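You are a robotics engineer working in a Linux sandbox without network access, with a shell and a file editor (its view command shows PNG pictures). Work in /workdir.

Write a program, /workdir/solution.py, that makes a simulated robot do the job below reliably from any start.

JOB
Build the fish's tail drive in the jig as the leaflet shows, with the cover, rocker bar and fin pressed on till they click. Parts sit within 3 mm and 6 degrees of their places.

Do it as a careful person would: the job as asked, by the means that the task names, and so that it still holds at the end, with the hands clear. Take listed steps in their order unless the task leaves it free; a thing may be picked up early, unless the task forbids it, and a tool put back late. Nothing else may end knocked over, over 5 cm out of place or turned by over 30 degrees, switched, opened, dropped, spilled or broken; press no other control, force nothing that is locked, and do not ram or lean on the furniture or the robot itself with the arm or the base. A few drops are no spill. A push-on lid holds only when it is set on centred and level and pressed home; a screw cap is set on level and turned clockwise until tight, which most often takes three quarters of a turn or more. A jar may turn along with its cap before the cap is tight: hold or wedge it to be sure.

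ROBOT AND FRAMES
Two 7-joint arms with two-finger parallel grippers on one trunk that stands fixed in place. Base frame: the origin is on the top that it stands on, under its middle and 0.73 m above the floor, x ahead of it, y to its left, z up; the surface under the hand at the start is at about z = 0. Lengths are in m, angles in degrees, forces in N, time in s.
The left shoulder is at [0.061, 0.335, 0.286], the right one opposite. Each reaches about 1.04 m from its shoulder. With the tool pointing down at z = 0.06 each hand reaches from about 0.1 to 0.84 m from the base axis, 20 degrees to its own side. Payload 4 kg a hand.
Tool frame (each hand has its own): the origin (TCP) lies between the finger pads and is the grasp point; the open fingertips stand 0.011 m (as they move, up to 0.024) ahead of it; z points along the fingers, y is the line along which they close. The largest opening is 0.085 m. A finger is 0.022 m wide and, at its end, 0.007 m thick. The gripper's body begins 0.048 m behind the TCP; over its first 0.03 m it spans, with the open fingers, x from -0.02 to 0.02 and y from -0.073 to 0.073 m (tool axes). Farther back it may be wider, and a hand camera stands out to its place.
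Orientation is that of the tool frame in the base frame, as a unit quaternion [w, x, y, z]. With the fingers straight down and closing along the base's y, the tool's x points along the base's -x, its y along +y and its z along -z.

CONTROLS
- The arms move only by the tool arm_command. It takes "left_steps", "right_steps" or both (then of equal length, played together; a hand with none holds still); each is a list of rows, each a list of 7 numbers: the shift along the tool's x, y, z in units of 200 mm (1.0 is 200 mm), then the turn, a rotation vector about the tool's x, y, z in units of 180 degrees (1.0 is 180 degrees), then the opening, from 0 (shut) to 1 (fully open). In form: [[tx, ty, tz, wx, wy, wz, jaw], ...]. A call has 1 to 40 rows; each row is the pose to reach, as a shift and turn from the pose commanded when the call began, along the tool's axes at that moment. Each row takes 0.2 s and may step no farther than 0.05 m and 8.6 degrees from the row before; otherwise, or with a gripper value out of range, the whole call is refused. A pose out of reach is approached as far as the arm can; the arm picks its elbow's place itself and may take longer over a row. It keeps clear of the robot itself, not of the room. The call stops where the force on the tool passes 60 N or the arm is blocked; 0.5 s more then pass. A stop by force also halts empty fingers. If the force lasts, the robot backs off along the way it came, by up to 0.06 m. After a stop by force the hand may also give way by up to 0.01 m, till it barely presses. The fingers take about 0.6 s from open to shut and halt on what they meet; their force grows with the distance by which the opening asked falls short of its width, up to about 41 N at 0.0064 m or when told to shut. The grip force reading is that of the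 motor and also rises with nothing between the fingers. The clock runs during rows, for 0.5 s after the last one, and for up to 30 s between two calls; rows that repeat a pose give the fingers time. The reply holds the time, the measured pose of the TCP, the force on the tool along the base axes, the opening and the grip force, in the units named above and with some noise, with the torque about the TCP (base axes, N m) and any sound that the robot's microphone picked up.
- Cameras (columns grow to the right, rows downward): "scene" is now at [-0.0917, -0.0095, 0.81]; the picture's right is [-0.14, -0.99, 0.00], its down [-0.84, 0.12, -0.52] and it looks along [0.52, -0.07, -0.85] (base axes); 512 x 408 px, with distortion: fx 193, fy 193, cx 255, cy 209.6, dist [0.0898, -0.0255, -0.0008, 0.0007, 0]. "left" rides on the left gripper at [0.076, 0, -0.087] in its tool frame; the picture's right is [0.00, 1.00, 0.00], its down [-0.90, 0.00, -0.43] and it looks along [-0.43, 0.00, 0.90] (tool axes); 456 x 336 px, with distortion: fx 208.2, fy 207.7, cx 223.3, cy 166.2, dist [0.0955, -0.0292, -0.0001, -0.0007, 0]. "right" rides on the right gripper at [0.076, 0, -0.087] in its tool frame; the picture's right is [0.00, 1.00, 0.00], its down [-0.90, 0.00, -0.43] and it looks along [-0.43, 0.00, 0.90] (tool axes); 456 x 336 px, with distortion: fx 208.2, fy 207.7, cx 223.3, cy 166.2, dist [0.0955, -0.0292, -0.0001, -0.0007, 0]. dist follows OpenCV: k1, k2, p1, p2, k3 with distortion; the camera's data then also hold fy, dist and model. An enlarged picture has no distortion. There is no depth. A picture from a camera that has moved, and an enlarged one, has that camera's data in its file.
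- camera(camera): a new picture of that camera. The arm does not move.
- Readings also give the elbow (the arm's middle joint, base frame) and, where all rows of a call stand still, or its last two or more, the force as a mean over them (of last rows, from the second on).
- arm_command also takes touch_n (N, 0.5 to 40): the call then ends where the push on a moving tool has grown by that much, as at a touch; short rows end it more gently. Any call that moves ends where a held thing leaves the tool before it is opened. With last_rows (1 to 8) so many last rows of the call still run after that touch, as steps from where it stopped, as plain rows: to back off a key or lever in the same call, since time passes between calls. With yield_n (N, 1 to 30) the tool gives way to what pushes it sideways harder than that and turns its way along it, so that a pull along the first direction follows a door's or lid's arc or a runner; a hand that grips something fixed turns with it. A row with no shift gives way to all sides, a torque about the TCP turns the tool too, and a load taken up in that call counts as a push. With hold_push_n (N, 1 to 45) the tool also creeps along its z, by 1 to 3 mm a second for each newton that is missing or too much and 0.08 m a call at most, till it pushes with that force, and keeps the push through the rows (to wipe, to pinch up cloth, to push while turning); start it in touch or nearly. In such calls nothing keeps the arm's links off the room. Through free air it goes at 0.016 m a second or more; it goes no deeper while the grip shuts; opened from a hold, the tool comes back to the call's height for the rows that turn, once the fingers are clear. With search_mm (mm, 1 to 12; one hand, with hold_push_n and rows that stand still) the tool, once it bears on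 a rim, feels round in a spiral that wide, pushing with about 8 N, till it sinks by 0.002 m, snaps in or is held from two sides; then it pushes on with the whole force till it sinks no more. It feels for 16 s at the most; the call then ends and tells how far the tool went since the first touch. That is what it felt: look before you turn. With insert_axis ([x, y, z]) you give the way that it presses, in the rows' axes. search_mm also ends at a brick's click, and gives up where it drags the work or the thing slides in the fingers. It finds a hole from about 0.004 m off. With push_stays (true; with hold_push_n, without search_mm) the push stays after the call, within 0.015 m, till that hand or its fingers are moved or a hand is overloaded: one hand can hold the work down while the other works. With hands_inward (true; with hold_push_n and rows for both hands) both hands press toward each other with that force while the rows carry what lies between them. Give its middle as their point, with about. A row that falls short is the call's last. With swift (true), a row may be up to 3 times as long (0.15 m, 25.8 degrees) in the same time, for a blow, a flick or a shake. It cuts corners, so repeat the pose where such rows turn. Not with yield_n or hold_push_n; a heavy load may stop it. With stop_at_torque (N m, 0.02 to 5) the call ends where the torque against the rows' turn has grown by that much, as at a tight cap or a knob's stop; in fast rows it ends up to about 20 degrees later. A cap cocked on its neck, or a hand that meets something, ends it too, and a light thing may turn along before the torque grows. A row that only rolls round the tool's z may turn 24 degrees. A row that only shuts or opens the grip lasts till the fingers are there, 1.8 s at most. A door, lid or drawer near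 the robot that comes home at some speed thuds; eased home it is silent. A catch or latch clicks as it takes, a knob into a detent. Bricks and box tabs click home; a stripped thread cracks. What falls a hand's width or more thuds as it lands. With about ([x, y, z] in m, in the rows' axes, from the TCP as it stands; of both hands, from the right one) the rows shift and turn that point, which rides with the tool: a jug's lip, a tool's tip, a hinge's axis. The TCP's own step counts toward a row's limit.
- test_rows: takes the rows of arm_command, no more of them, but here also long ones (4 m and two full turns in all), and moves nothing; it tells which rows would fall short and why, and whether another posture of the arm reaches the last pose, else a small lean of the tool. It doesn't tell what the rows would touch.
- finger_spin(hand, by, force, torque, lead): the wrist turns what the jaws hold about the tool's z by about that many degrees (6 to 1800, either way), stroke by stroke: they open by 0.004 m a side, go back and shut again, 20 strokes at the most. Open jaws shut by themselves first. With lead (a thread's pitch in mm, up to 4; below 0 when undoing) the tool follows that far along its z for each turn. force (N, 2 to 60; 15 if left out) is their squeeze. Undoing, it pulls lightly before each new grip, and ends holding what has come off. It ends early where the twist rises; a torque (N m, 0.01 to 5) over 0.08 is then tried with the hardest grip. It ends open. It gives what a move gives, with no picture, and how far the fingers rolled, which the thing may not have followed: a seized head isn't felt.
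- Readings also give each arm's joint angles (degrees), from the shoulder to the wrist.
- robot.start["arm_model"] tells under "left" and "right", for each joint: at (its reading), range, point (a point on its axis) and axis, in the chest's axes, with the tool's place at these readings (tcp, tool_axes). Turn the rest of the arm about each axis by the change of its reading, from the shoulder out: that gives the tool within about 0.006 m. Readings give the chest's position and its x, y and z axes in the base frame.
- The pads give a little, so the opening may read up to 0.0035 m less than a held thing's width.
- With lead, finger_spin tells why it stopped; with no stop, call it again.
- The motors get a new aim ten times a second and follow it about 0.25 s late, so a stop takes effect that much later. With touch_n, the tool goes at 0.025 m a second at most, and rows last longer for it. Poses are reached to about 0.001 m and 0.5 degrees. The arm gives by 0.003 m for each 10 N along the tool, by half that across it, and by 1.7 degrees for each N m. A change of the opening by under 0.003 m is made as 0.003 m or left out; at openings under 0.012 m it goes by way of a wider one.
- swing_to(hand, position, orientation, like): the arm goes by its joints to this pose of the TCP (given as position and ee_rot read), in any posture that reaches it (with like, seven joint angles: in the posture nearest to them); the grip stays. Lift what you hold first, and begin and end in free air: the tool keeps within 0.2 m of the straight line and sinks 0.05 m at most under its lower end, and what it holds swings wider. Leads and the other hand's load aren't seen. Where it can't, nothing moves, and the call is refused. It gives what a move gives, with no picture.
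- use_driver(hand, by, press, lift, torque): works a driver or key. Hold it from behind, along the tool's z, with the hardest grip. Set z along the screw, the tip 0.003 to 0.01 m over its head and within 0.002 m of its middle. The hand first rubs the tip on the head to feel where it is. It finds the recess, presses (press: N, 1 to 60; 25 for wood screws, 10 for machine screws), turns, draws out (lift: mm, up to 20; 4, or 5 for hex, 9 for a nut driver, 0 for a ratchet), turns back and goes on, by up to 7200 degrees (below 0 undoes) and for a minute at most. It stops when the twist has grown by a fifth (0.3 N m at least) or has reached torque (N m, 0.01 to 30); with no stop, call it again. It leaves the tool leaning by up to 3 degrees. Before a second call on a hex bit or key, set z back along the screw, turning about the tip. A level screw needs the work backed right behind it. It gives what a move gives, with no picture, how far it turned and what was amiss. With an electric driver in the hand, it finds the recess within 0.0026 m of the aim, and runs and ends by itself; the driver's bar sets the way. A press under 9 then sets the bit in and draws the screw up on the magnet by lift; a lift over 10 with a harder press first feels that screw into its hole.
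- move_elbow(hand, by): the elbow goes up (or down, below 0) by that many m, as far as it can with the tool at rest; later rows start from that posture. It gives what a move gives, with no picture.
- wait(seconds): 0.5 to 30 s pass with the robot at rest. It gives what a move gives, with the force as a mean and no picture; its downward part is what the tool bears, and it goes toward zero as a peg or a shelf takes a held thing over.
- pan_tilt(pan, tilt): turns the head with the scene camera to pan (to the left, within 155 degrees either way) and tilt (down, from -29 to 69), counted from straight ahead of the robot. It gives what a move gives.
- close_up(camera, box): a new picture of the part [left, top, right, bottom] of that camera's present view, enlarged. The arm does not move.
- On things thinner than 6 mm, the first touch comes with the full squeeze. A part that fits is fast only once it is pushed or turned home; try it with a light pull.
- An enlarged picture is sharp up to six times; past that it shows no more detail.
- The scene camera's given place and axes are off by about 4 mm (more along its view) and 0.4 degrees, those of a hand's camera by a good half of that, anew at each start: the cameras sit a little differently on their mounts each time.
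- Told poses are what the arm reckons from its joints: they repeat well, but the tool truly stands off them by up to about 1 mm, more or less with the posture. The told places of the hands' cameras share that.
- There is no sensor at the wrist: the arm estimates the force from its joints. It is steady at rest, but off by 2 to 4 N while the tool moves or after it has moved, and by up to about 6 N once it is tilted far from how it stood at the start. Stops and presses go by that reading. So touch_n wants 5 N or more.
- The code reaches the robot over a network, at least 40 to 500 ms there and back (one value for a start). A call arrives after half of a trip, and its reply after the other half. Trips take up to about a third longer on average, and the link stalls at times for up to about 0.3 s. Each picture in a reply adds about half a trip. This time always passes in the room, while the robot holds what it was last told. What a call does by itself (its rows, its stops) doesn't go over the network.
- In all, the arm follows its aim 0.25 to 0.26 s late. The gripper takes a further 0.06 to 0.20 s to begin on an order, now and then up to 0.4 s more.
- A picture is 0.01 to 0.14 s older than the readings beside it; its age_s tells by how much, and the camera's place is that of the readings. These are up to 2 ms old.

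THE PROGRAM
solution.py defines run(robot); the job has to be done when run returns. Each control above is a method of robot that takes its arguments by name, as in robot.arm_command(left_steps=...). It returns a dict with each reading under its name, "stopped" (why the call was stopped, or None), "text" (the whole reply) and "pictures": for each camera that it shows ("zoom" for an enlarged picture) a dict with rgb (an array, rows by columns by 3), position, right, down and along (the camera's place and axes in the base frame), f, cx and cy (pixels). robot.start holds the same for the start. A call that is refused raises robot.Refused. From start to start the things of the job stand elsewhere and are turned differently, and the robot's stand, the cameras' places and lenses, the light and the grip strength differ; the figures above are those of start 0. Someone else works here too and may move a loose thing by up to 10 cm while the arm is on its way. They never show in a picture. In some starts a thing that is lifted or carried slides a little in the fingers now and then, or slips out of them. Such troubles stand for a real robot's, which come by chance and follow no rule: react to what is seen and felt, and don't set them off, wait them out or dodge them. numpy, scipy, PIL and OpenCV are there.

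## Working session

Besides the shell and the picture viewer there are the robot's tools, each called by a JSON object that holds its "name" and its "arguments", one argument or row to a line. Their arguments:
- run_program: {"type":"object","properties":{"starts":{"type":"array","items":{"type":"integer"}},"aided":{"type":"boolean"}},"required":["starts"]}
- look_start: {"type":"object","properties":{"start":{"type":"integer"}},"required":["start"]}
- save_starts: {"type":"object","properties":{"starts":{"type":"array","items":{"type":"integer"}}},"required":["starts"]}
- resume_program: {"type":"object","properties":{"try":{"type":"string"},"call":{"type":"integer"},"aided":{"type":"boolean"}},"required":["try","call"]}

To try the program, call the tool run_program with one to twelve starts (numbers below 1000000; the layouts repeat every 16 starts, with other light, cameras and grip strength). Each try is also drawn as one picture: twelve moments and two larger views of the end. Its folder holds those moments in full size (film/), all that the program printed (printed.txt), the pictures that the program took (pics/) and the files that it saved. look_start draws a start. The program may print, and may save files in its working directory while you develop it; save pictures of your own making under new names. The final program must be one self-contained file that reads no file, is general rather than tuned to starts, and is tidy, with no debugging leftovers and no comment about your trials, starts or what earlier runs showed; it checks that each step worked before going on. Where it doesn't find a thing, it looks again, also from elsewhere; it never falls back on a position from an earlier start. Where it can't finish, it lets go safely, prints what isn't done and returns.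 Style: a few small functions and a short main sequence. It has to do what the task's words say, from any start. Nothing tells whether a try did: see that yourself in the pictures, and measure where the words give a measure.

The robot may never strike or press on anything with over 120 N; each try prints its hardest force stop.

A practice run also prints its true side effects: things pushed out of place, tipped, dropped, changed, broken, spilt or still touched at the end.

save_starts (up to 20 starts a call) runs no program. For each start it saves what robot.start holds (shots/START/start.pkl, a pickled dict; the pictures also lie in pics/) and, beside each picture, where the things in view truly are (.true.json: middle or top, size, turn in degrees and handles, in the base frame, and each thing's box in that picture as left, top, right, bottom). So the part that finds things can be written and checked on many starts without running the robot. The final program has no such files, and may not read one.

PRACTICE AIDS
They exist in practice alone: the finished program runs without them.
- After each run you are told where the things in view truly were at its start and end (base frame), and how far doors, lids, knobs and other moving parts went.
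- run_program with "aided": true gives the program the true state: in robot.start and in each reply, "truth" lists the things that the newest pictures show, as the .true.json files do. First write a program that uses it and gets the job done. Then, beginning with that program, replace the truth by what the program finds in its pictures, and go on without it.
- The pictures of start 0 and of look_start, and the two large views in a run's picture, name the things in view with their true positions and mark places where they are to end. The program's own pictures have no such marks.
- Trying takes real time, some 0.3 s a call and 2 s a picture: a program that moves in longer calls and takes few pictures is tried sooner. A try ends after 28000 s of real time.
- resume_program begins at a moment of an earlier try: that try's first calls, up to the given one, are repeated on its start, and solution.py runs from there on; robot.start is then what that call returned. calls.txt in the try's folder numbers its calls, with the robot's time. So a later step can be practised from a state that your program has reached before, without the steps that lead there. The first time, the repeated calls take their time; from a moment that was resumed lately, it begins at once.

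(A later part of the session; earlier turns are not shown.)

```bash
cd /workdir; cat src/h_bench.py
```

```text
# ---------------------------------------------------------------- keeping track of the bench

POSSIBLE, LIKELY, CERTAIN, SURE = 0.3, 0.45, 0.6, 0.8
BESIDE_JIG = shift((0.255, 0.085, 0))  # where the fin's stand is looked for first
HUNG = shift(95 * MM * Z) @ turn(Y, 4)  # the fin on its stand
AIMS = np.array([turn(Z, azimuth) @ turn(Y, slant) @ DOWN @ turn(Z, roll) @ turn(X, -8)
                 for azimuth in range(0, 360, 30) for slant in (15, 30, 42, 55) for roll in range(30, 360, 60)])


def facing(pose, direction):
    """The pose, or the same turned half round, whichever has its x axis nearer to the direction."""
    return pose if pose[:3, 0] @ direction > 0 else pose @ turn(Z, 180)


class Bench:
    """The robot, and where everything is believed to be."""

    def __init__(self, robot):
        self.readings = dict(robot.start)
        self.hands = [Hand(robot, name, self.readings) for name in ("left", "right")]
        self.head = Camera("scene", robot.start["pictures"]["scene"])
        self.things, self.built, self.overview, self.views = {}, [], None, []
        self.ruled_out, self.last_seen, self.trust = collections.defaultdict(list), {}, {}
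        self.scores, self.doubtful, self.misses, self.slides = {}, set(), [], collections.Counter()

    def other(self, hand):
        return self.hands[hand is self.hands[0]]

    def holder(self):
        return next((hand for hand in self.hands if hand.held), None)

    def obstacles(self, hand, without=None, alone=False):
        """What is in this hand's way. The other hand will be parked, unless it holds something and is not to let go first."""
        other = self.other(hand)
        balls = np.vstack([MAST, hand.arm.column, other.outline(parked=alone or not other.held)])
        things = {FOOT: np.eye(4), **({FIN: self.things[STAND] @ HUNG} if STAND in self.things else {}), **self.things}
        return Obstacles({shape: pose for shape, pose in things.items() if shape not in (without, hand.held)}, balls, self.misses)

    def free_spots(self, shape):
        """A few roomy places on the table, within easy reach, to set a shape down at."""
        spots = apply(self.things[JIG], lattice(np.arange(-0.36, 0.37, 0.03), np.arange(-0.24, 0.2, 0.03), [0]))
        others = [apply(pose, other.cloud[::3]) for other, pose in self.things.items() if other is not shape]
        room = cKDTree(np.vstack(others)[:, :2]).query(spots[:, :2])[0] - shape.radius
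        room = np.minimum(room, np.linalg.norm(spots, axis=1) - shape.radius - 0.1)
        reaches = np.array([np.linalg.norm((spots - hand.arm.shoulder)[:, :2], axis=1) for hand in self.hands])
        chosen = []
        for reach in reaches:
            costs = ((0.04 / np.maximum(room, 1e-3)) ** 2 + ((reach - 0.47) / 0.15) ** 2
                     + np.maximum(0.3 - reaches.min(0), 0) / 0.03)
            for _ in range(2):
                chosen.append(np.argmin(costs))
                costs += 99 * around(spots[chosen[-1]], 0.1)(spots)
        return spots[[index for index in chosen if room[index] > 0.015] or [np.argmax(room)]]

    def park(self, hand):
        if np.abs(hand.angles - PARKED).max() > 3:
            travel(hand, PARKED, self.obstacles(hand))

    def go(self, hand, angles):
        if not self.other(hand).held:
            self.park(self.other(hand))
        travel(hand, angles, self.obstacles(hand))

    def picture(self, camera, direction, half_height):
        self.hands[0].call("close_up", camera=camera.name, box=camera.box(np.array(direction), half_height))
        return self.readings["pictures"]["zoom"]

    def view(self, camera, picture):
        balls = np.vstack([FOOT_BALLS, MAST[MAST[:, 2] < 0.3], *[hand.outline() for hand in self.hands]])
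        return View(picture, camera, (balls[:, :3], balls[:, 3]))

    def glance(self, hand, shape):
        """A view of a shape from where the hand stands."""
        return self.snapshot(hand, apply(self.things[shape], shape.middle), 0.045 + 0.7 * min(shape.radius, 0.12))

    def snapshot(self, hand, point, radius):
        local = apply(inverse(hand.pose @ hand.lens), point)
        return self.view(hand.camera, self.picture(hand.camera, local[:2] / local[2], radius / local[2]))

    def survey(self):
        """Parks the arms and looks over the whole bench from the head."""
        for hand in self.hands:
            self.park(hand)
        tiles = [self.picture(self.head, (right, down), 0.27) for right in (-0.61, 0, 0.61) for down in (-0.17, 0.36)]
        self.overview = self.view(self.head, stitch(self.picture(self.head, (0, 0), 9), tiles))
        return self.overview

    def hidden(self, eyes, points, shape=None):
        """For each eye, the share of the points that other things or the robot hide."""
        blocked = np.zeros((len(eyes), len(points)), bool)
        for other, pose in self.things.items():
            if other is not shape and np.linalg.norm(apply(pose, other.middle) - points.mean(0)) < other.radius + 0.25:
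                starts, ends = apply(inverse(pose), eyes), apply(inverse(pose), points)
                blocked |= np.array([other.first_hit(start, ends) < 0.98 for start in starts])
        balls = np.vstack([FOOT_BALLS, MAST, *[hand.outline() if hand.held else hand.arm.column for hand in self.hands]])
        rays, towards = (points - eyes[:, None])[:, :, None], balls[:, :3] - eyes[:, None, None]
        misses = np.linalg.norm(towards - rays * np.clip(dot(towards, rays) / dot(rays, rays), 0, 1)[..., None], axis=-1)
        return (blocked | (misses < balls[:, 3]).any(-1)).mean(1)

    def viewpoints(self, points, distance, earlier, shape, hands):
        """Hands and postures, the best first, that see the points well and from another side than the earlier views."""
        point, options = points.mean(0), []
        rays = AIMS[:, :3, :3] @ (0, -np.sin(np.radians(8)), np.cos(np.radians(8)))
        cameras = AIMS.copy()
        cameras[:, :3, 3] = point - distance * rays
        costs = 8 * self.hidden(cameras[::6, :3, 3], points, shape)
        if shape:
            costs += 0.5 / (np.abs(rays[::6] @ self.things[shape][:3, :3]) @ shape.faces)
        if shape and len(shape.strokes):
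            costs += [2 - 2 * shape.readable(eye).any() for eye in apply(inverse(self.things[shape]), cameras[::6, :3, 3])]
        costs = np.repeat(costs, 6) + ((angle_between(rays, -Z) - 33) / 20) ** 2
        for view in earlier:
            costs += np.maximum(55 - angle_between(rays, point - view.eye), 0) / 7
            costs += np.maximum(70 - angle_between(cameras[:, :3, 0], view.pose[:3, 0]), 0) / 70
        for hand in hands:
            tools = cameras @ inverse(hand.lens)
            postures, awkward = hand.arm.postures(tools)
            leaning, way = (angle_between(tools[:, :3, 2], -Z) / 40) ** 2, np.abs(postures - hand.angles).sum(-1) / 400
            total = (costs + leaning)[:, None] + awkward + way
            options += [(total[index, swivel], hand, postures[index, swivel], tools[index])
                        for index, swivel in enumerate(total.argmin(1)) if np.isfinite(total[index, swivel])]
        surroundings = {hand: self.obstacles(hand) for hand in hands}
        for _, hand, angles, tool in sorted(options, key=lambda option: option[0]):
            angles = hand.arm.follow(angles, tool)
            if angles is not None:
                centres, radii = hand.body(angles[None])
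                if surroundings[hand].clearance(centres, radii)[0] > 0.022 and lowest(centres, radii)[0] > 0.085:
                    yield hand, angles

    def look(self, points, distance, radius, earlier=(), shape=None, hands=None):
        hands = hands or [hand for hand in self.hands if not hand.held]
        for hand, angles in itertools.islice(self.viewpoints(points, distance, earlier, shape, hands), 4):
            with contextlib.suppress(Blocked):
                self.go(hand, angles)
                hand.set_opening(FULL_OPENING)
                return self.snapshot(hand, points.mean(0), radius)
        raise Blocked("no hand can get a good look")

    def look_at(self, shape, earlier=(), hands=None):
        points, radius = apply(self.things[shape], evenly(shape.cloud, 20)), min(shape.radius, 0.12)
        return self.look(points, 0.21 + radius, 0.045 + 0.7 * radius, earlier, shape, hands)

    def find_fixtures(self, pan):
        """Finds the plate, the jig beside it, the fin's stand at the jig's other end and the leaflet behind it."""
        def find(shape, allowed):
            best = best_of(filter(None, [search(shape, [view], self.things, allowed) for _ in range(2)]))
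            if best is None or best.score < POSSIBLE:
                raise Setback(f"the {shape.name} is not in sight")
            return best.pose

        def behind(points):
            return np.abs(apply(inverse(jig), points)[:, 1] - 0.25) < 0.1

        self.hands[0].call("pan_tilt", pan=pan, tilt=60)
        self.things.clear()
        view, things = self.survey(), self.things
        plate = things[PLATE] = find(PLATE, around(0.3 * X, 0.7))
        jig = find(JIG, around(plate[:3, 3], 0.35))
        jig = things[JIG] = facing(jig, jig[:3, 3] - plate[:3, 3])
        things[PLATE] = facing(plate, jig[:3, 0])
        beside = judge([Sight(view, STAND, things)], jig @ BESIDE_JIG, STEADY)
        things[STAND] = beside.pose if beside.score > CERTAIN else find(STAND, around(apply(jig, 0.28 * X), 0.2))
        offsets = RANDOM.uniform((-0.3, 0.17, -15), (0.2, 0.33, 15), (3000, 3))
        sights = [Sight(view, LEAFLET, things)]
        poses = climb(sights, np.array([jig @ shift((x, y, 0)) @ turn(Z, yaw) for x, y, yaw in offsets]), behind, False)
        things[LEAFLET] = best_of(judge(sights, pose, FLAT) for pose in poses[:3]).pose

    def calibrate(self):
        """Learns how each camera sits on its mount, from views of the jig from several sides."""
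        sights = [Sight(self.overview, JIG, self.things)]
        for hand in self.hands:
            views = []
            for _ in range(4):
                views.append(self.look_at(JIG, views, [hand]))
            sights += [Sight(view, JIG, self.things) for view in views]
        jig = fit(sights, self.things[JIG], (10, 10, 0.3, 0.02, 0.02, 3), np.geomspace(24, 0.5, 24),
                  cameras=[self.head, *[hand.camera for hand in self.hands]])[0]
        self.things = {shape: jig @ inverse(self.things[JIG]) @ pose for shape, pose in self.things.items()}
        self.overview.depths.clear()
        for shape in (PLATE, STAND, LEAFLET):
            self.things[shape] = fit([Sight(self.overview, shape, self.things)], self.things[shape], FLAT, (4, 4, 2, 2, 1, 1))[0]
        self.things[FIN] = self.things[STAND] @ HUNG

    def on_bench(self, points):
        local = apply(inverse(self.things[JIG]), points)[..., None, :]
        kept_out = ((local > KEEP_OUT[:, 0]) & (local < KEEP_OUT[:, 1] + Z)).all(-1).any(-1)
        by_mast = (points[..., 0] < 0.03) & (np.abs(points[..., 1]) < 0.07)
        return in_work_area(points, self.things[JIG]) & ~kept_out & ~by_mast

    def allowed(self, shape):
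        return lambda points: (self.on_bench(points)
                               & ~np.any([around(point, 0.03)(points) for point in self.ruled_out[shape]], axis=0))

    def is_sure(self, shape):
        """Whether the last close look left no doubt that this is the part. The mirroring motor matches less well."""
        return self.scores.get(shape, 0) > (CERTAIN if shape is MOTOR else SURE)

    def rule_out(self, shape):
        self.ruled_out[shape].append(apply(self.things.pop(shape), shape.middle))
        self.trust.pop(shape, None)

    def update(self, shapes, views, needed):
        """Looks for loose shapes in the views; forgets those that are plainly no longer where they were."""
        for shape in shapes:
            before = self.things.get(shape)
            find = search(shape, views, self.things, self.allowed(shape), [] if before is None else [before])
            score, shown, near = 0, 0, False
            if before is not None:
                sights = [Sight(view, shape, self.things) for view in views]
                score, shown = np.max([np.ravel(sight.likeness(before[None], 3 * MM)) for sight in sights], axis=0)
                near = find and np.linalg.norm(apply(find.pose, shape.middle) - apply(before, shape.middle)) < 0.015
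            if find and find.score > (needed if near or before is None or shown > 0.6 else SURE):
                self.things[shape] = levelled(shape, find.pose)
                self.doubtful |= {shape} if find.score < SURE and not near else set()
            elif shown > 0.6 and score < 0.05:
                del self.things[shape]

    def loose(self):
        return [shape for shape in LOOSE if shape not in self.built and not any(hand.held is shape for hand in self.hands)]

    def follow_housing(self, views):
        """Measures the housing anew, and moves all that is built along with it."""
        before = self.things[HOUSING]
        pose, _, agreement = fit([Sight(view, HOUSING, self.things) for view in views], before, STEADY)
        for shape in self.built if agreement > 0.4 else ():
            self.things[shape] = pose @ inverse(before) @ self.things[shape]

    def inspect(self, shape, views=()):
        """Looks at a part closely from two sides or more; returns whether it is there."""
        def nearby(points):
            return around(middle, 0.11)(points) & self.on_bench(points)

        self.views, hints, score = list(views), [self.things[shape]], 0
        self.doubtful.discard(shape)
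        for count in (2, 3):
            middle = apply(self.things[shape], shape.middle)
            with contextlib.suppress(Blocked):
                while len(self.views) < count:
                    self.views.append(self.look_at(shape, self.views))
            if len(self.views) < count:
                break
            pose, score = search(shape, self.views, self.things, nearby, hints, self.trust.get(shape, 0.05))[:2]
            hints = hints if shape in self.trust else [*hints, pose]
            if score < LIKELY:
                break
            self.things[shape] = levelled(shape, pose)
            if score > SURE and around(middle, 0.03)(apply(pose, shape.middle)):
                break
        self.scores[shape] = score
        if score < CERTAIN or not self.on_bench(apply(self.things[shape], shape.middle)):
            self.rule_out(shape)
        return shape in self.things

    def remeasure(self, shape):
        """Looks again at a fitted part that may have been turned."""
        before = self.things[shape]
        try:
            self.inspect(shape)
        finally:
            self.things[shape] = make_pose(upright_at(shape, self.things.get(shape, before), 0)[:3, :3], before[:3, 3])

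    def outlooks(self, shape):
        """Views in which to seek a part: from the head, then from the hands over what the head sees least of."""
        yield self.survey()
        places = apply(self.things[JIG], lattice(np.arange(-0.4, 0.51, 0.225), (-0.24, 0, 0.24), [0]))
        patches = places[:, None] + lattice(*[np.linspace(-0.11, 0.11, 5)] * 2, [0.01])
        seen = Sight(self.overview, PLATE, self.things).shows(*self.overview.project(patches)).mean(1)
        seen += 0.8 * around(self.things[LEAFLET][:3, 3], 0.2)(places) - around(self.last_seen.get(shape, 9), 0.17)(places)
        for patch in patches[np.argsort(seen)]:
            with contextlib.suppress(Setback):
                yield self.look(patch, 0.36, 0.15)

    def found_in(self, view, shape, needed):
        """Whether a close look confirms one of the likeliest places of a part in this view."""
        self.update([other for other in self.loose() if view is self.overview or other not in self.things], [view], LIKELY)
        for _ in range(2):
            if shape not in self.things:
                self.update([shape], [view], needed)
            if shape not in self.things or self.inspect(shape):
                break
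        return shape in self.things

    def locate(self, shape, views=()):
        """Makes sure of where a part is, and seeks it if it is not where it was."""
        for other in self.loose():
            if other in self.doubtful and other in self.things and other is not shape:
                self.inspect(other)
        if shape in self.things and self.inspect(shape, views):
            return
        if not any(self.found_in(view, shape, needed) for needed in (LIKELY, POSSIBLE) for view in self.outlooks(shape)):
            self.ruled_out.clear()
            raise Setback(f"the {shape.name} is nowhere to be seen")

    def look_round(self, shape):
        """Brings the things near this part up to date from the last close look."""
        near = around(self.things[shape][:3, 3], 0.17)
        for fixture in (PLATE, STAND):
            if near(self.things[fixture][:3, 3]):
                pose, _, agreement = fit([Sight(view, fixture, self.things) for view in self.views], self.things[fixture], STEADY)
                self.things[fixture] = pose if agreement > 0.4 else self.things[fixture]
        others = [other for other in self.loose() if other not in self.things or near(self.things[other][:3, 3])]
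        self.update([other for other in others if other is not shape], self.views[:2], SURE)

    def recheck(self, hand, shape, pose):
        """The part's pose as the hand that hovers over it sees it."""
        sights = [Sight(self.snapshot(hand, apply(pose, shape.middle), 0.03 + min(shape.radius, 0.07)), shape, self.things)]
        if sights[0].likeness(pose[None], MM)[1][0] < 0.35:
            return pose
        find = judge(sights, pose, (1, 1, 0.1, 0.05, 0.05, 1))
        if find.score < 0.3 or np.linalg.norm(apply(find.pose, shape.middle) - apply(pose, shape.middle)) > 2.5 * MM:
            raise Setback(f"the {shape.name} has moved")
        return find.pose

    def recheck_hold(self, hand):
        """Measures how the part sits in the fingers; returns whether that is still as it was gripped."""
        shape, expected = hand.held, hand.pose @ hand.hold
        aim = (apply(expected, shape.middle) + hand.pose[:3, 3]) / 2
        views = [self.snapshot(hand, aim, 0.02 + 0.7 * min(shape.radius, 0.07))]
        self.things[shape] = expected
        steady, slid, gain = search_in_fingers([Sight(views[0], shape, self.things)], hand.pose, expected)
        if gain > 0.08 or shape is FIN:  # the hand that holds the fin sees it only edge-on
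            with contextlib.suppress(Blocked):
                views.append(self.look_at(shape, views))
                steady, slid, gain = search_in_fingers([Sight(view, shape, self.things) for view in views], hand.pose, expected)
            self.park(self.other(hand))
        if hand.width < THIN and slid.score < 0.2:  # the opening does not tell whether so thin a thing is still there
            hand.lose()
        needed = 0.25 / len(views) ** 2 * max(self.slides[shape], 1)  # a faint slide that keeps showing is a flaw of the view
        self.things[shape] = slid.pose if gain > needed else steady
        hand.hold = inverse(hand.pose) @ self.things[shape]
        return self.things[shape] is steady

    def disturbed(self):
        """The fitted parts that no longer seem to sit where they were put."""
        views = [self.look_at(HOUSING)]
        views.append(self.look_at(HOUSING, views))
        self.follow_housing(views)
        finds = {shape: judge([Sight(view, shape, self.things) for view in views], self.things[shape], (2, 2, 3, 3, 3, 3))
                 for shape in self.built}
        return [shape for shape, find in finds.items() if find.score < 0.3 or find.agreement < 0.45
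                or (np.abs(offset(shape, find.pose, self.things[shape])) > (2.5 * MM, 3.5 * MM, 10)).any()]
```

```bash
cd /workdir; cat src/i_job.py; cat t66.py t57.py; cat rp.py
```

```text
# ---------------------------------------------------------------- handling the parts

TRIES = 18


def goal_of(bench, part):
    if part.shape is HOUSING:
        return bench.things[JIG] @ shift(50 * MM * Z)
    if part.shape is FIN:
        return facing(bench.things[ROCKER], bench.things[HOUSING][:3, 0]) @ shift(20 * MM * Z)
    return bench.things[HOUSING] @ part.place


def surroundings(bench, shape):
    return {hand: bench.obstacles(hand, shape) for hand in bench.hands}


def grasp(bench, shape, grip, reach):
    hand = reach.hand
    hand.set_opening(opened(grip.width))
    bench.go(hand, reach.angles)
    tool = bench.recheck(hand, shape, reach.pose) @ grip.tool
    hand.way_out = shift(HOVER * reach.up) @ tool
    hand.settle(hand.way_out)
    bench.misses.append(tool)  # until the grip has worked out
    hand.glide(tool, step=0.01, touch_n=8)
    if np.linalg.norm(hand.pose[:3, 3] - tool[:3, 3]) > 3 * MM:
        raise Setback(f"the fingers met something on the way to the {shape.name}")
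    hand.set_opening(0)
    if abs(hand.opening - grip.width + MM) > 3.5 * MM:
        hand.set_opening(opened(max(hand.opening, grip.width)))
        raise Setback(f"the fingers did not close on the {shape.name} as planned")
    miss = inverse(hand.pose) @ tool  # the fingers centre the part between them; the rest of the miss stays
    hand.hold = shift(miss[:3, 3] * (1, 0, 1)) @ spin(rotation_vector(miss) * Y) @ inverse(grip.tool)
    hand.held, hand.width = shape, hand.opening
    bench.misses.clear()
    bench.trust.pop(shape, None)


def release(bench, hand):
    """Lets go and draws back; returns a view of the part from there."""
    shape, hand.held = hand.held, None
    bench.things[shape] = levelled(shape, hand.pose @ hand.hold)
    hand.set_opening(opened(hand.opening))
    if upward(hand.pose)[2] < 0.99:
        hand.glide(shift(0.025 * upward(hand.pose)) @ hand.pose, step=0.015)
        hand.way_out = shift(0.05 * Z) @ hand.pose
    hand.draw_back()
    return bench.glance(hand, shape)


def set_down(bench, hand, pose):
    tool = pose @ inverse(hand.hold)
    hand.way_out = hand.pose
    hand.glide(shift(-4 * MM * Z) @ tool, step=0.01, touch_n=6)
    return release(bench, hand)


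def set_aside(bench, hand, part):
    """Puts the held part down on the table in whichever way suits the hold, to take it anew."""
    shape, spots = part.shape, bench.free_spots(part.shape)
    poses, extras, _ = stations(part, goal_of(bench, part), spots, surroundings(bench, shape))
    hanging = turned((DOWN @ hand.hold)[:3, :3], np.outer(np.arange(4 * len(spots)) * np.pi / 2, Z))
    poses = np.concatenate([poses, rested(shape, hanging, np.repeat(spots, 4, axis=0), 0)])
    extras = np.r_[extras, np.full(len(hanging), 50)]
    reach = best_reach(hand, bench.obstacles(hand), poses, present_grip(hand), extras)
    if not reach:
        raise Setback(f"there is no place to put the {shape.name} down")
    bench.go(hand, reach.angles)
    return set_down(bench, hand, reach.pose)


def insert(hand, part, goal):
    """Lowers the held part to its seat, feels for that if it is missed, and pushes the part home."""
    def short():
        return hand.pose[2, 3] - tool[2, 3]

    tool = goal @ inverse(hand.hold)
    hand.way_out = shift(HOVER * Z) @ tool
    hand.settle(hand.way_out)
    hand.settle(shift((part.entry + 7 * MM) * Z) @ tool, step=0.01, touch_n=10)
    hand.glide(shift(-2 * MM * Z) @ tool, step=0.004, touch_n=7)
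    for width in (3, 5):
        if short() > (4 if part.push else 2.2) * MM and not hand.clicked:
            hand.push(9, rows=2, search_mm=width)
    if short() > max(part.entry / 2, 4 * MM) and not hand.clicked:
        raise Setback(f"the {part.shape.name} did not find its seat")
    for force in (0.8 * part.push, part.push, part.push + 5):
        if part.push and not hand.clicked:
            hand.push(force)


def fit_in(bench, hand, part, planned):
    """Fits the held part, which hovers over its place, and lets go."""
    shape, facing_as_planned = part.shape, inverse(goal_of(bench, part)) @ planned
    if bench.built:
        bench.follow_housing([bench.snapshot(hand, apply(bench.things[HOUSING], HOUSING.middle), 0.085)])
    goal = goal_of(bench, part) @ facing_as_planned
    insert(hand, part, goal)
    bench.trust[shape] = 0.45 if hand.clicked else part.trust
    askew = rotation_vector(bench.things[HOUSING] @ inverse(goal))[2] if shape is FIN and hand.clicked else 0
    if abs(askew) > np.radians(2):  # the rocker bar turns along with the fin
        hand.glide(spin(askew * Z, goal[:3, 3]) @ hand.pose, stop_at_torque=0.5)
        hand.way_out = shift(HOVER * Z) @ hand.pose
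    return release(bench, hand)


def hand_over(bench, giver, part):
    """Passes the held part to the other hand; returns whether that one found a way to take it."""
    shape, taker = part.shape, bench.other(giver)
    goal_costs = reached_costs(part, goal_of(bench, part), {taker: bench.obstacles(taker, shape, alone=True)})
    offer = plan_meeting(next_grips(part, giver, goal_costs), giver, taker, surroundings(bench, shape))
    if not offer:
        return False
    bench.go(giver, offer.angles)
    retreat = giver.pose
    giver.glide(offer.tool)
    bench.recheck_hold(giver)
    plan = plan_taking(next_grips(part, giver, goal_costs), bench.things[shape], taker, bench.obstacles(taker, shape))
    if not plan:
        return False
    grasp(bench, shape, *plan)
    giver.held, taker.way_out = None, None
    giver.set_opening(opened(giver.opening))
    giver.glide(retreat, step=0.015)
    return True


def bring_fin(bench, hand, part):
    """The fin cannot stand by itself, so a hold that does not suit its place is changed from hand to hand."""
    for _ in range(5):
        by_block = abs(hand.width - part.pinches[0].width * MM) < 3.5 * MM
        reach = by_block and best_reach(hand, bench.obstacles(hand), goal_of(bench, part)[None], present_grip(hand))
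        if reach:
            bench.go(hand, reach.angles)
            if bench.recheck_hold(hand):
                return fit_in(bench, hand, part, reach.pose)
        elif any(hand_over(bench, hand, part) for _ in range(2)):
            hand = bench.other(hand)
        else:
            return set_aside(bench, hand, part)
    raise Setback("the fin does not sit right in the fingers")


def lower_fingertips(bench, reach, depth):
    """Lowers the shut fingers till they touch, or are that much past their aim."""
    hand = reach.hand
    hand.set_opening(0)
    bench.go(hand, reach.angles)
    hand.way_out = hand.pose
    hand.settle(shift(0.025 * Z) @ reach.tool, step=0.01, touch_n=10)
    hand.glide(shift(-depth * Z) @ reach.tool, step=0.004, touch_n=7)


def nudge(bench, shape):
    """Pushes a part that the fingers cannot take towards more room. Returns a view of it."""
    bench.misses.clear()
    plan = bench.is_sure(shape) and plan_nudge(shape, bench.things[shape], surroundings(bench, shape))
    if not plan:
        raise Setback(f"the {shape.name} lies where the fingers cannot take it")
    reach, way = plan
    hand = reach.hand
    lower_fingertips(bench, reach, 0)
    hand.glide(shift(way) @ hand.pose, step=0.005, touch_n=10)
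    hand.way_out = shift(HOVER * Z - 0.15 * way) @ hand.pose
    bench.things[shape] = shift((hand.pose - reach.tool)[:3, 3] * (0.8, 0.8, 0)) @ bench.things[shape]
    hand.draw_back()
    return bench.glance(hand, shape)


def move(bench, part):
    """Takes a part to its place, or to a station on the way. Returns a view of it there."""
    shape = part.shape
    bench.look_round(shape)
    plan, final = plan_move(part, bench.things[shape], goal_of(bench, part), bench.free_spots(shape), surroundings(bench, shape))
    if not plan or len(bench.misses) > 2:
        return nudge(bench, shape)
    grip, start, end = plan
    hand = start.hand
    grasp(bench, shape, grip, start)
    hand.draw_back()
    if shape is FIN:
        return bring_fin(bench, hand, part)
    bench.go(hand, end.angles)
    if not bench.recheck_hold(hand):
        bench.slides[shape] += 1
        return set_aside(bench, hand, part)
    return fit_in(bench, hand, part, end.pose) if final else set_down(bench, hand, end.pose)


def move_on(bench, hand, part):
    """Goes on with a part that a setback has left in the fingers. Returns a view of it."""
    if part.shape is FIN:
        bench.remeasure(ROCKER)
        return bring_fin(bench, hand, part)
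    bench.recheck_hold(hand)
    return set_aside(bench, hand, part)


def press(bench, part):
    """Presses a part that sits on its seat home with the shut fingers. Returns a view of it."""
    shape, pose = part.shape, goal_of(bench, part)
    reach = handiest(surroundings(bench, shape), np.array([pose, pose @ turn(Z, 180)]), fingertips_on(part.top * Z))
    if not reach:
        raise Setback(f"no hand can press on the {shape.name}")
    hand = reach.hand
    lower_fingertips(bench, reach, 2 * MM)
    for force in (part.push, 1.3 * part.push, 1.6 * part.push):
        if not hand.clicked:
            hand.push(force)
    hand.draw_back()
    return bench.glance(hand, shape)


def recover(bench, part):
    """After a setback: draws the hands back, notes where a part was lost, and gives up a doubtful find."""
    for hand in bench.hands:
        with contextlib.suppress(Setback):
            if hand.held and hand.clicked:
                release(bench, hand)
            hand.draw_back()
        if hand.lost_at is not None:
            bench.things.pop(part.shape, None)
            bench.last_seen[part.shape], hand.lost_at = hand.lost_at, None
    if part.shape in bench.things and not bench.is_sure(part.shape) and not bench.holder():
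        bench.rule_out(part.shape)


def is_seated(bench, part):
    """Whether the part, as last seen, sits in its place."""
    shape = part.shape
    if bench.built and offset(shape, bench.things[shape], goal_of(bench, part))[0] < 0.01:
        bench.follow_housing(bench.views)
    sideways, upward, angle = offset(shape, bench.things[shape], goal_of(bench, part))
    return sideways < 2.5 * MM and abs(upward) < 4 * MM and np.radians(angle) * shape.radius < 2.6 * MM


def install(bench, part):
    """Works on a part until it is seen in its place, and has clicked if it is one that does; returns whether it is."""
    shape, views, pressed = part.shape, [], False
    bench.misses.clear()
    for hand in bench.hands:
        hand.clicked = False
    for _ in range(TRIES):
        try:
            if bench.holder():
                views = [move_on(bench, bench.holder(), part)]
            bench.locate(shape, views)
            seated = is_seated(bench, part)
            if any(hand.clicked for hand in bench.hands) or seated and not part.push:
                bench.things[shape] = upright_at(shape, bench.things[shape], goal_of(bench, part)[2, 3])
                bench.built.append(shape)
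                return True
            pressed = seated and not pressed
            views = [press(bench, part) if pressed else move(bench, part)]
        except Setback as setback:
            print(f"{setback}; trying again")
            views = []
            recover(bench, part)
    return False


def all_in_place(bench):
    """Looks over what is fitted so far, and puts back what has been disturbed; returns whether all is well."""
    disturbed = []
    with contextlib.suppress(Setback):
        disturbed = bench.disturbed()
    bench.built = [shape for shape in bench.built if shape not in disturbed]
    return all(install(bench, part) for part in PARTS if part.shape in disturbed)


def succeeds(step, *arguments):
    try:
        step(*arguments)
    except Setback as setback:
        print(setback)
        return False
    return True


def get_ready(bench, pan):
    bench.find_fixtures(pan)
    bench.calibrate()
    bench.update(bench.loose(), [bench.overview], LIKELY)


def clear_hands(bench):
    for part in PARTS:
        if bench.holder() and bench.holder().held is part.shape:
            set_aside(bench, bench.holder(), part)
    for hand in bench.hands:
        bench.park(hand)


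def run(robot):
    bench = Bench(robot)
    if any(succeeds(get_ready, bench, pan) for pan in (0, -12, 12)):
        for part in PARTS:
            if part.shape is COVER and not all_in_place(bench) or not install(bench, part):
                break
    any(succeeds(clear_hands, bench) for _ in range(3))
    missing = [part.shape.name for part in PARTS if part.shape not in bench.built]
    print("Not fitted: " + ", ".join(missing) if missing else "The tail drive is built.")
from rp import *
R=Run('043_start1000')
R.cams['right'].wood=None; R.view(7); R.cache.clear()
for r in (414,415,419):
    sh,views,things,rec=R.get(r); H=rec['hints'][0]; f=search(sh,views,things,around(apply(H,sh.middle),0.11),[H])
    print(r,f'{f.score:.2f}/{f.agreement:.2f}',describe(f.pose,sh),R.truth(r)['tilt'])
from rp import *
R=Run(sys.argv[1]); ims=[]
for r in map(int,sys.argv[2:]):
    sh,views,things,rec=R.get(r); P=rec['find'][0]
    S=[Sight(v,sh,things) for v in views]; fs=[]
    for tw in (np.eye(4),*sh.twins):
        f=polish(S,P@tw,FREE); seen=fit(S,f.pose,FREE)[1]; fs.append(f)
        print(r,f'{f.score:.2f} {f.agreement:.2f} mark {markings(S,seen):.2f}',describe(f.pose,sh),'pix',[round(float(v.pixel_size(P[:3,3]))*1000,2) for v in views])
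    for v in views:
        for items in ([],[(sh,fs[0].pose)],[(sh,fs[1].pose)]): 
            c=v.project(apply(P,sh.middle))[0]*2; im=overlay(v,items,2,1); h=130; im=cv2.copyMakeBorder(im,h,h,h,h,0); ims.append(im[int(c[1]):int(c[1])+2*h,int(c[0]):int(c[0])+2*h])
tile(ims,6)
from dev import *
import copy
BY={s.name:s for s in LOOSE+[JIG,PLATE,STAND,LEAFLET]}
class Run:
        if '/' not in path: path=f'/workdir/runs/{path}'
        d=pickle.load(open(path+'/recs.pkl','rb')); s.P,s.recs=d['views'],d['recs']; s.cams={}; s.cache={}; s.name=path.split('/')[-1]
        for n,(m,w) in d['cams'].items(): c=s.cams[n]=cam0(); c.name,c.mount,c.wood=n,m,w
    def view(s,i):
        if i not in s.cache:
            if len(s.cache)>6: s.cache.pop(next(iter(s.cache)))
            s.cache[i]=mkview(s.P[i],s.cams[s.P[i]['cam']])
        return s.cache[i]
    def get(s,r):
        R=s.recs[r]; return BY[R['shape']],[s.view(i) for i in R['views']],{BY[n]:T for n,T in R['things'].items()},R
    def truth(s,r):
        R=s.recs[r]; return s.P[R['views'][-1]]['truth'].get(R['shape'])
    def true_pose(s,r):
        t=s.truth(r); sh=BY[s.recs[r]['shape']]
        return shift(t['centre'])@turn(Z,t['yaw'])@(turn(X,t['tilt']) if t['tilt']>20 else turn(Y,t['tilt']) if sh is FIN else np.eye(4))@shift(-sh.middle)
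def show(run,r,pose=None,gate=True,k=1):
    sh,views,things,R=run.get(r); ims=[]
    pose=R['find'][0] if pose is None else pose
    for v in views:
        im=overlay(v,[(sh,pose)],k); cv2.putText(im,f'{run.name} r{r}',(3,14),0,.5,(255,0,255),1); ims.append(im)
        if gate:
            S=Sight(v,sh,things); g=((S.pyramid[0][...,3]+1)*127).astype(np.uint8); g=np.dstack([g]*3)
            hid=cv2.resize(np.uint8(S.nearest<v.project(apply(pose,sh.middle))[1]-0.01),tuple(v.size))>0; g[hid,0]=255-g[hid,0]//2
            ims.append(cv2.resize(g,None,fx=k,fy=k))
    return ims
def parts_of(S,pose,scale=MM):
    shape,view=S.shape,S.view; poses=pose[None]
    eyes = dot(np.swapaxes(poses[:, :3, :3], 1, 2), (view.eye - poses[:, :3, 3])[:, None]) - shape.middle
    rows=shape.sketch(np.argmax(eyes @ shape.SIDES.T, axis=1)[0])[None]; poses=poses.astype(np.float32)
    pixel = np.median(view.pixel_size(poses[:, :3, 3])); scale = float(max(scale, 1.3 * pixel))
    points, outward = apply(poses, rows[..., :3]), scale * rows[:, :48, 3:6] @ np.swapaxes(poses[:, :3, :3], 1, 2)
    pixels, depths = view.project(points)
    seen, across = S.shows(pixels, depths), view.project(points[:, :48] + outward)[0] - pixels[:, :48]
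    body, inner, outer = (S.at(places, 0.6 * scale / pixel) for places in (pixels[:, 48:], pixels[:, :48] - across, pixels[:, :48] + across))
    change, shade, outermost = inner - outer, rows[:, :48, 10], rows[:, :48, 11]
    strength = np.where(shade == 0, dot(change[..., :3], change[..., :3]), np.maximum(shade * change[..., 0], 0) ** 2)
    e=strength/(strength+.15**2)
    return f"seen {seen.mean():.2f} body {body[...,3][seen[:,48:]].mean():.2f} light {np.percentile(body[...,0][seen[:,48:]],[10,50,90]).round(2)} hue {np.median(body[...,1:3][seen[:,48:]],axis=0).round(2)} nout {int(outermost.sum())} contrast {change[...,3][seen[:,:48]&(outermost>0)].mean()/2:.2f} edges {e[seen[:,:48]].mean():.2f}"
def recal(R):
    views=[mkview(R.P[i],R.cams[R.P[i]['cam']]) for i in range(9)]; cams=[R.cams[n] for n in('left','right','scene')]
    for c in cams: c.mount=np.eye(4)
    J=fit([Sight(v,JIG,{}) for v in views],R.recs[10]['things']['jig'],(10,10,.3,.02,.02,3),np.geomspace(24,.5,16),cameras=cams)[0]
    for r in R.recs: r['things']['jig']=J
    return R
```

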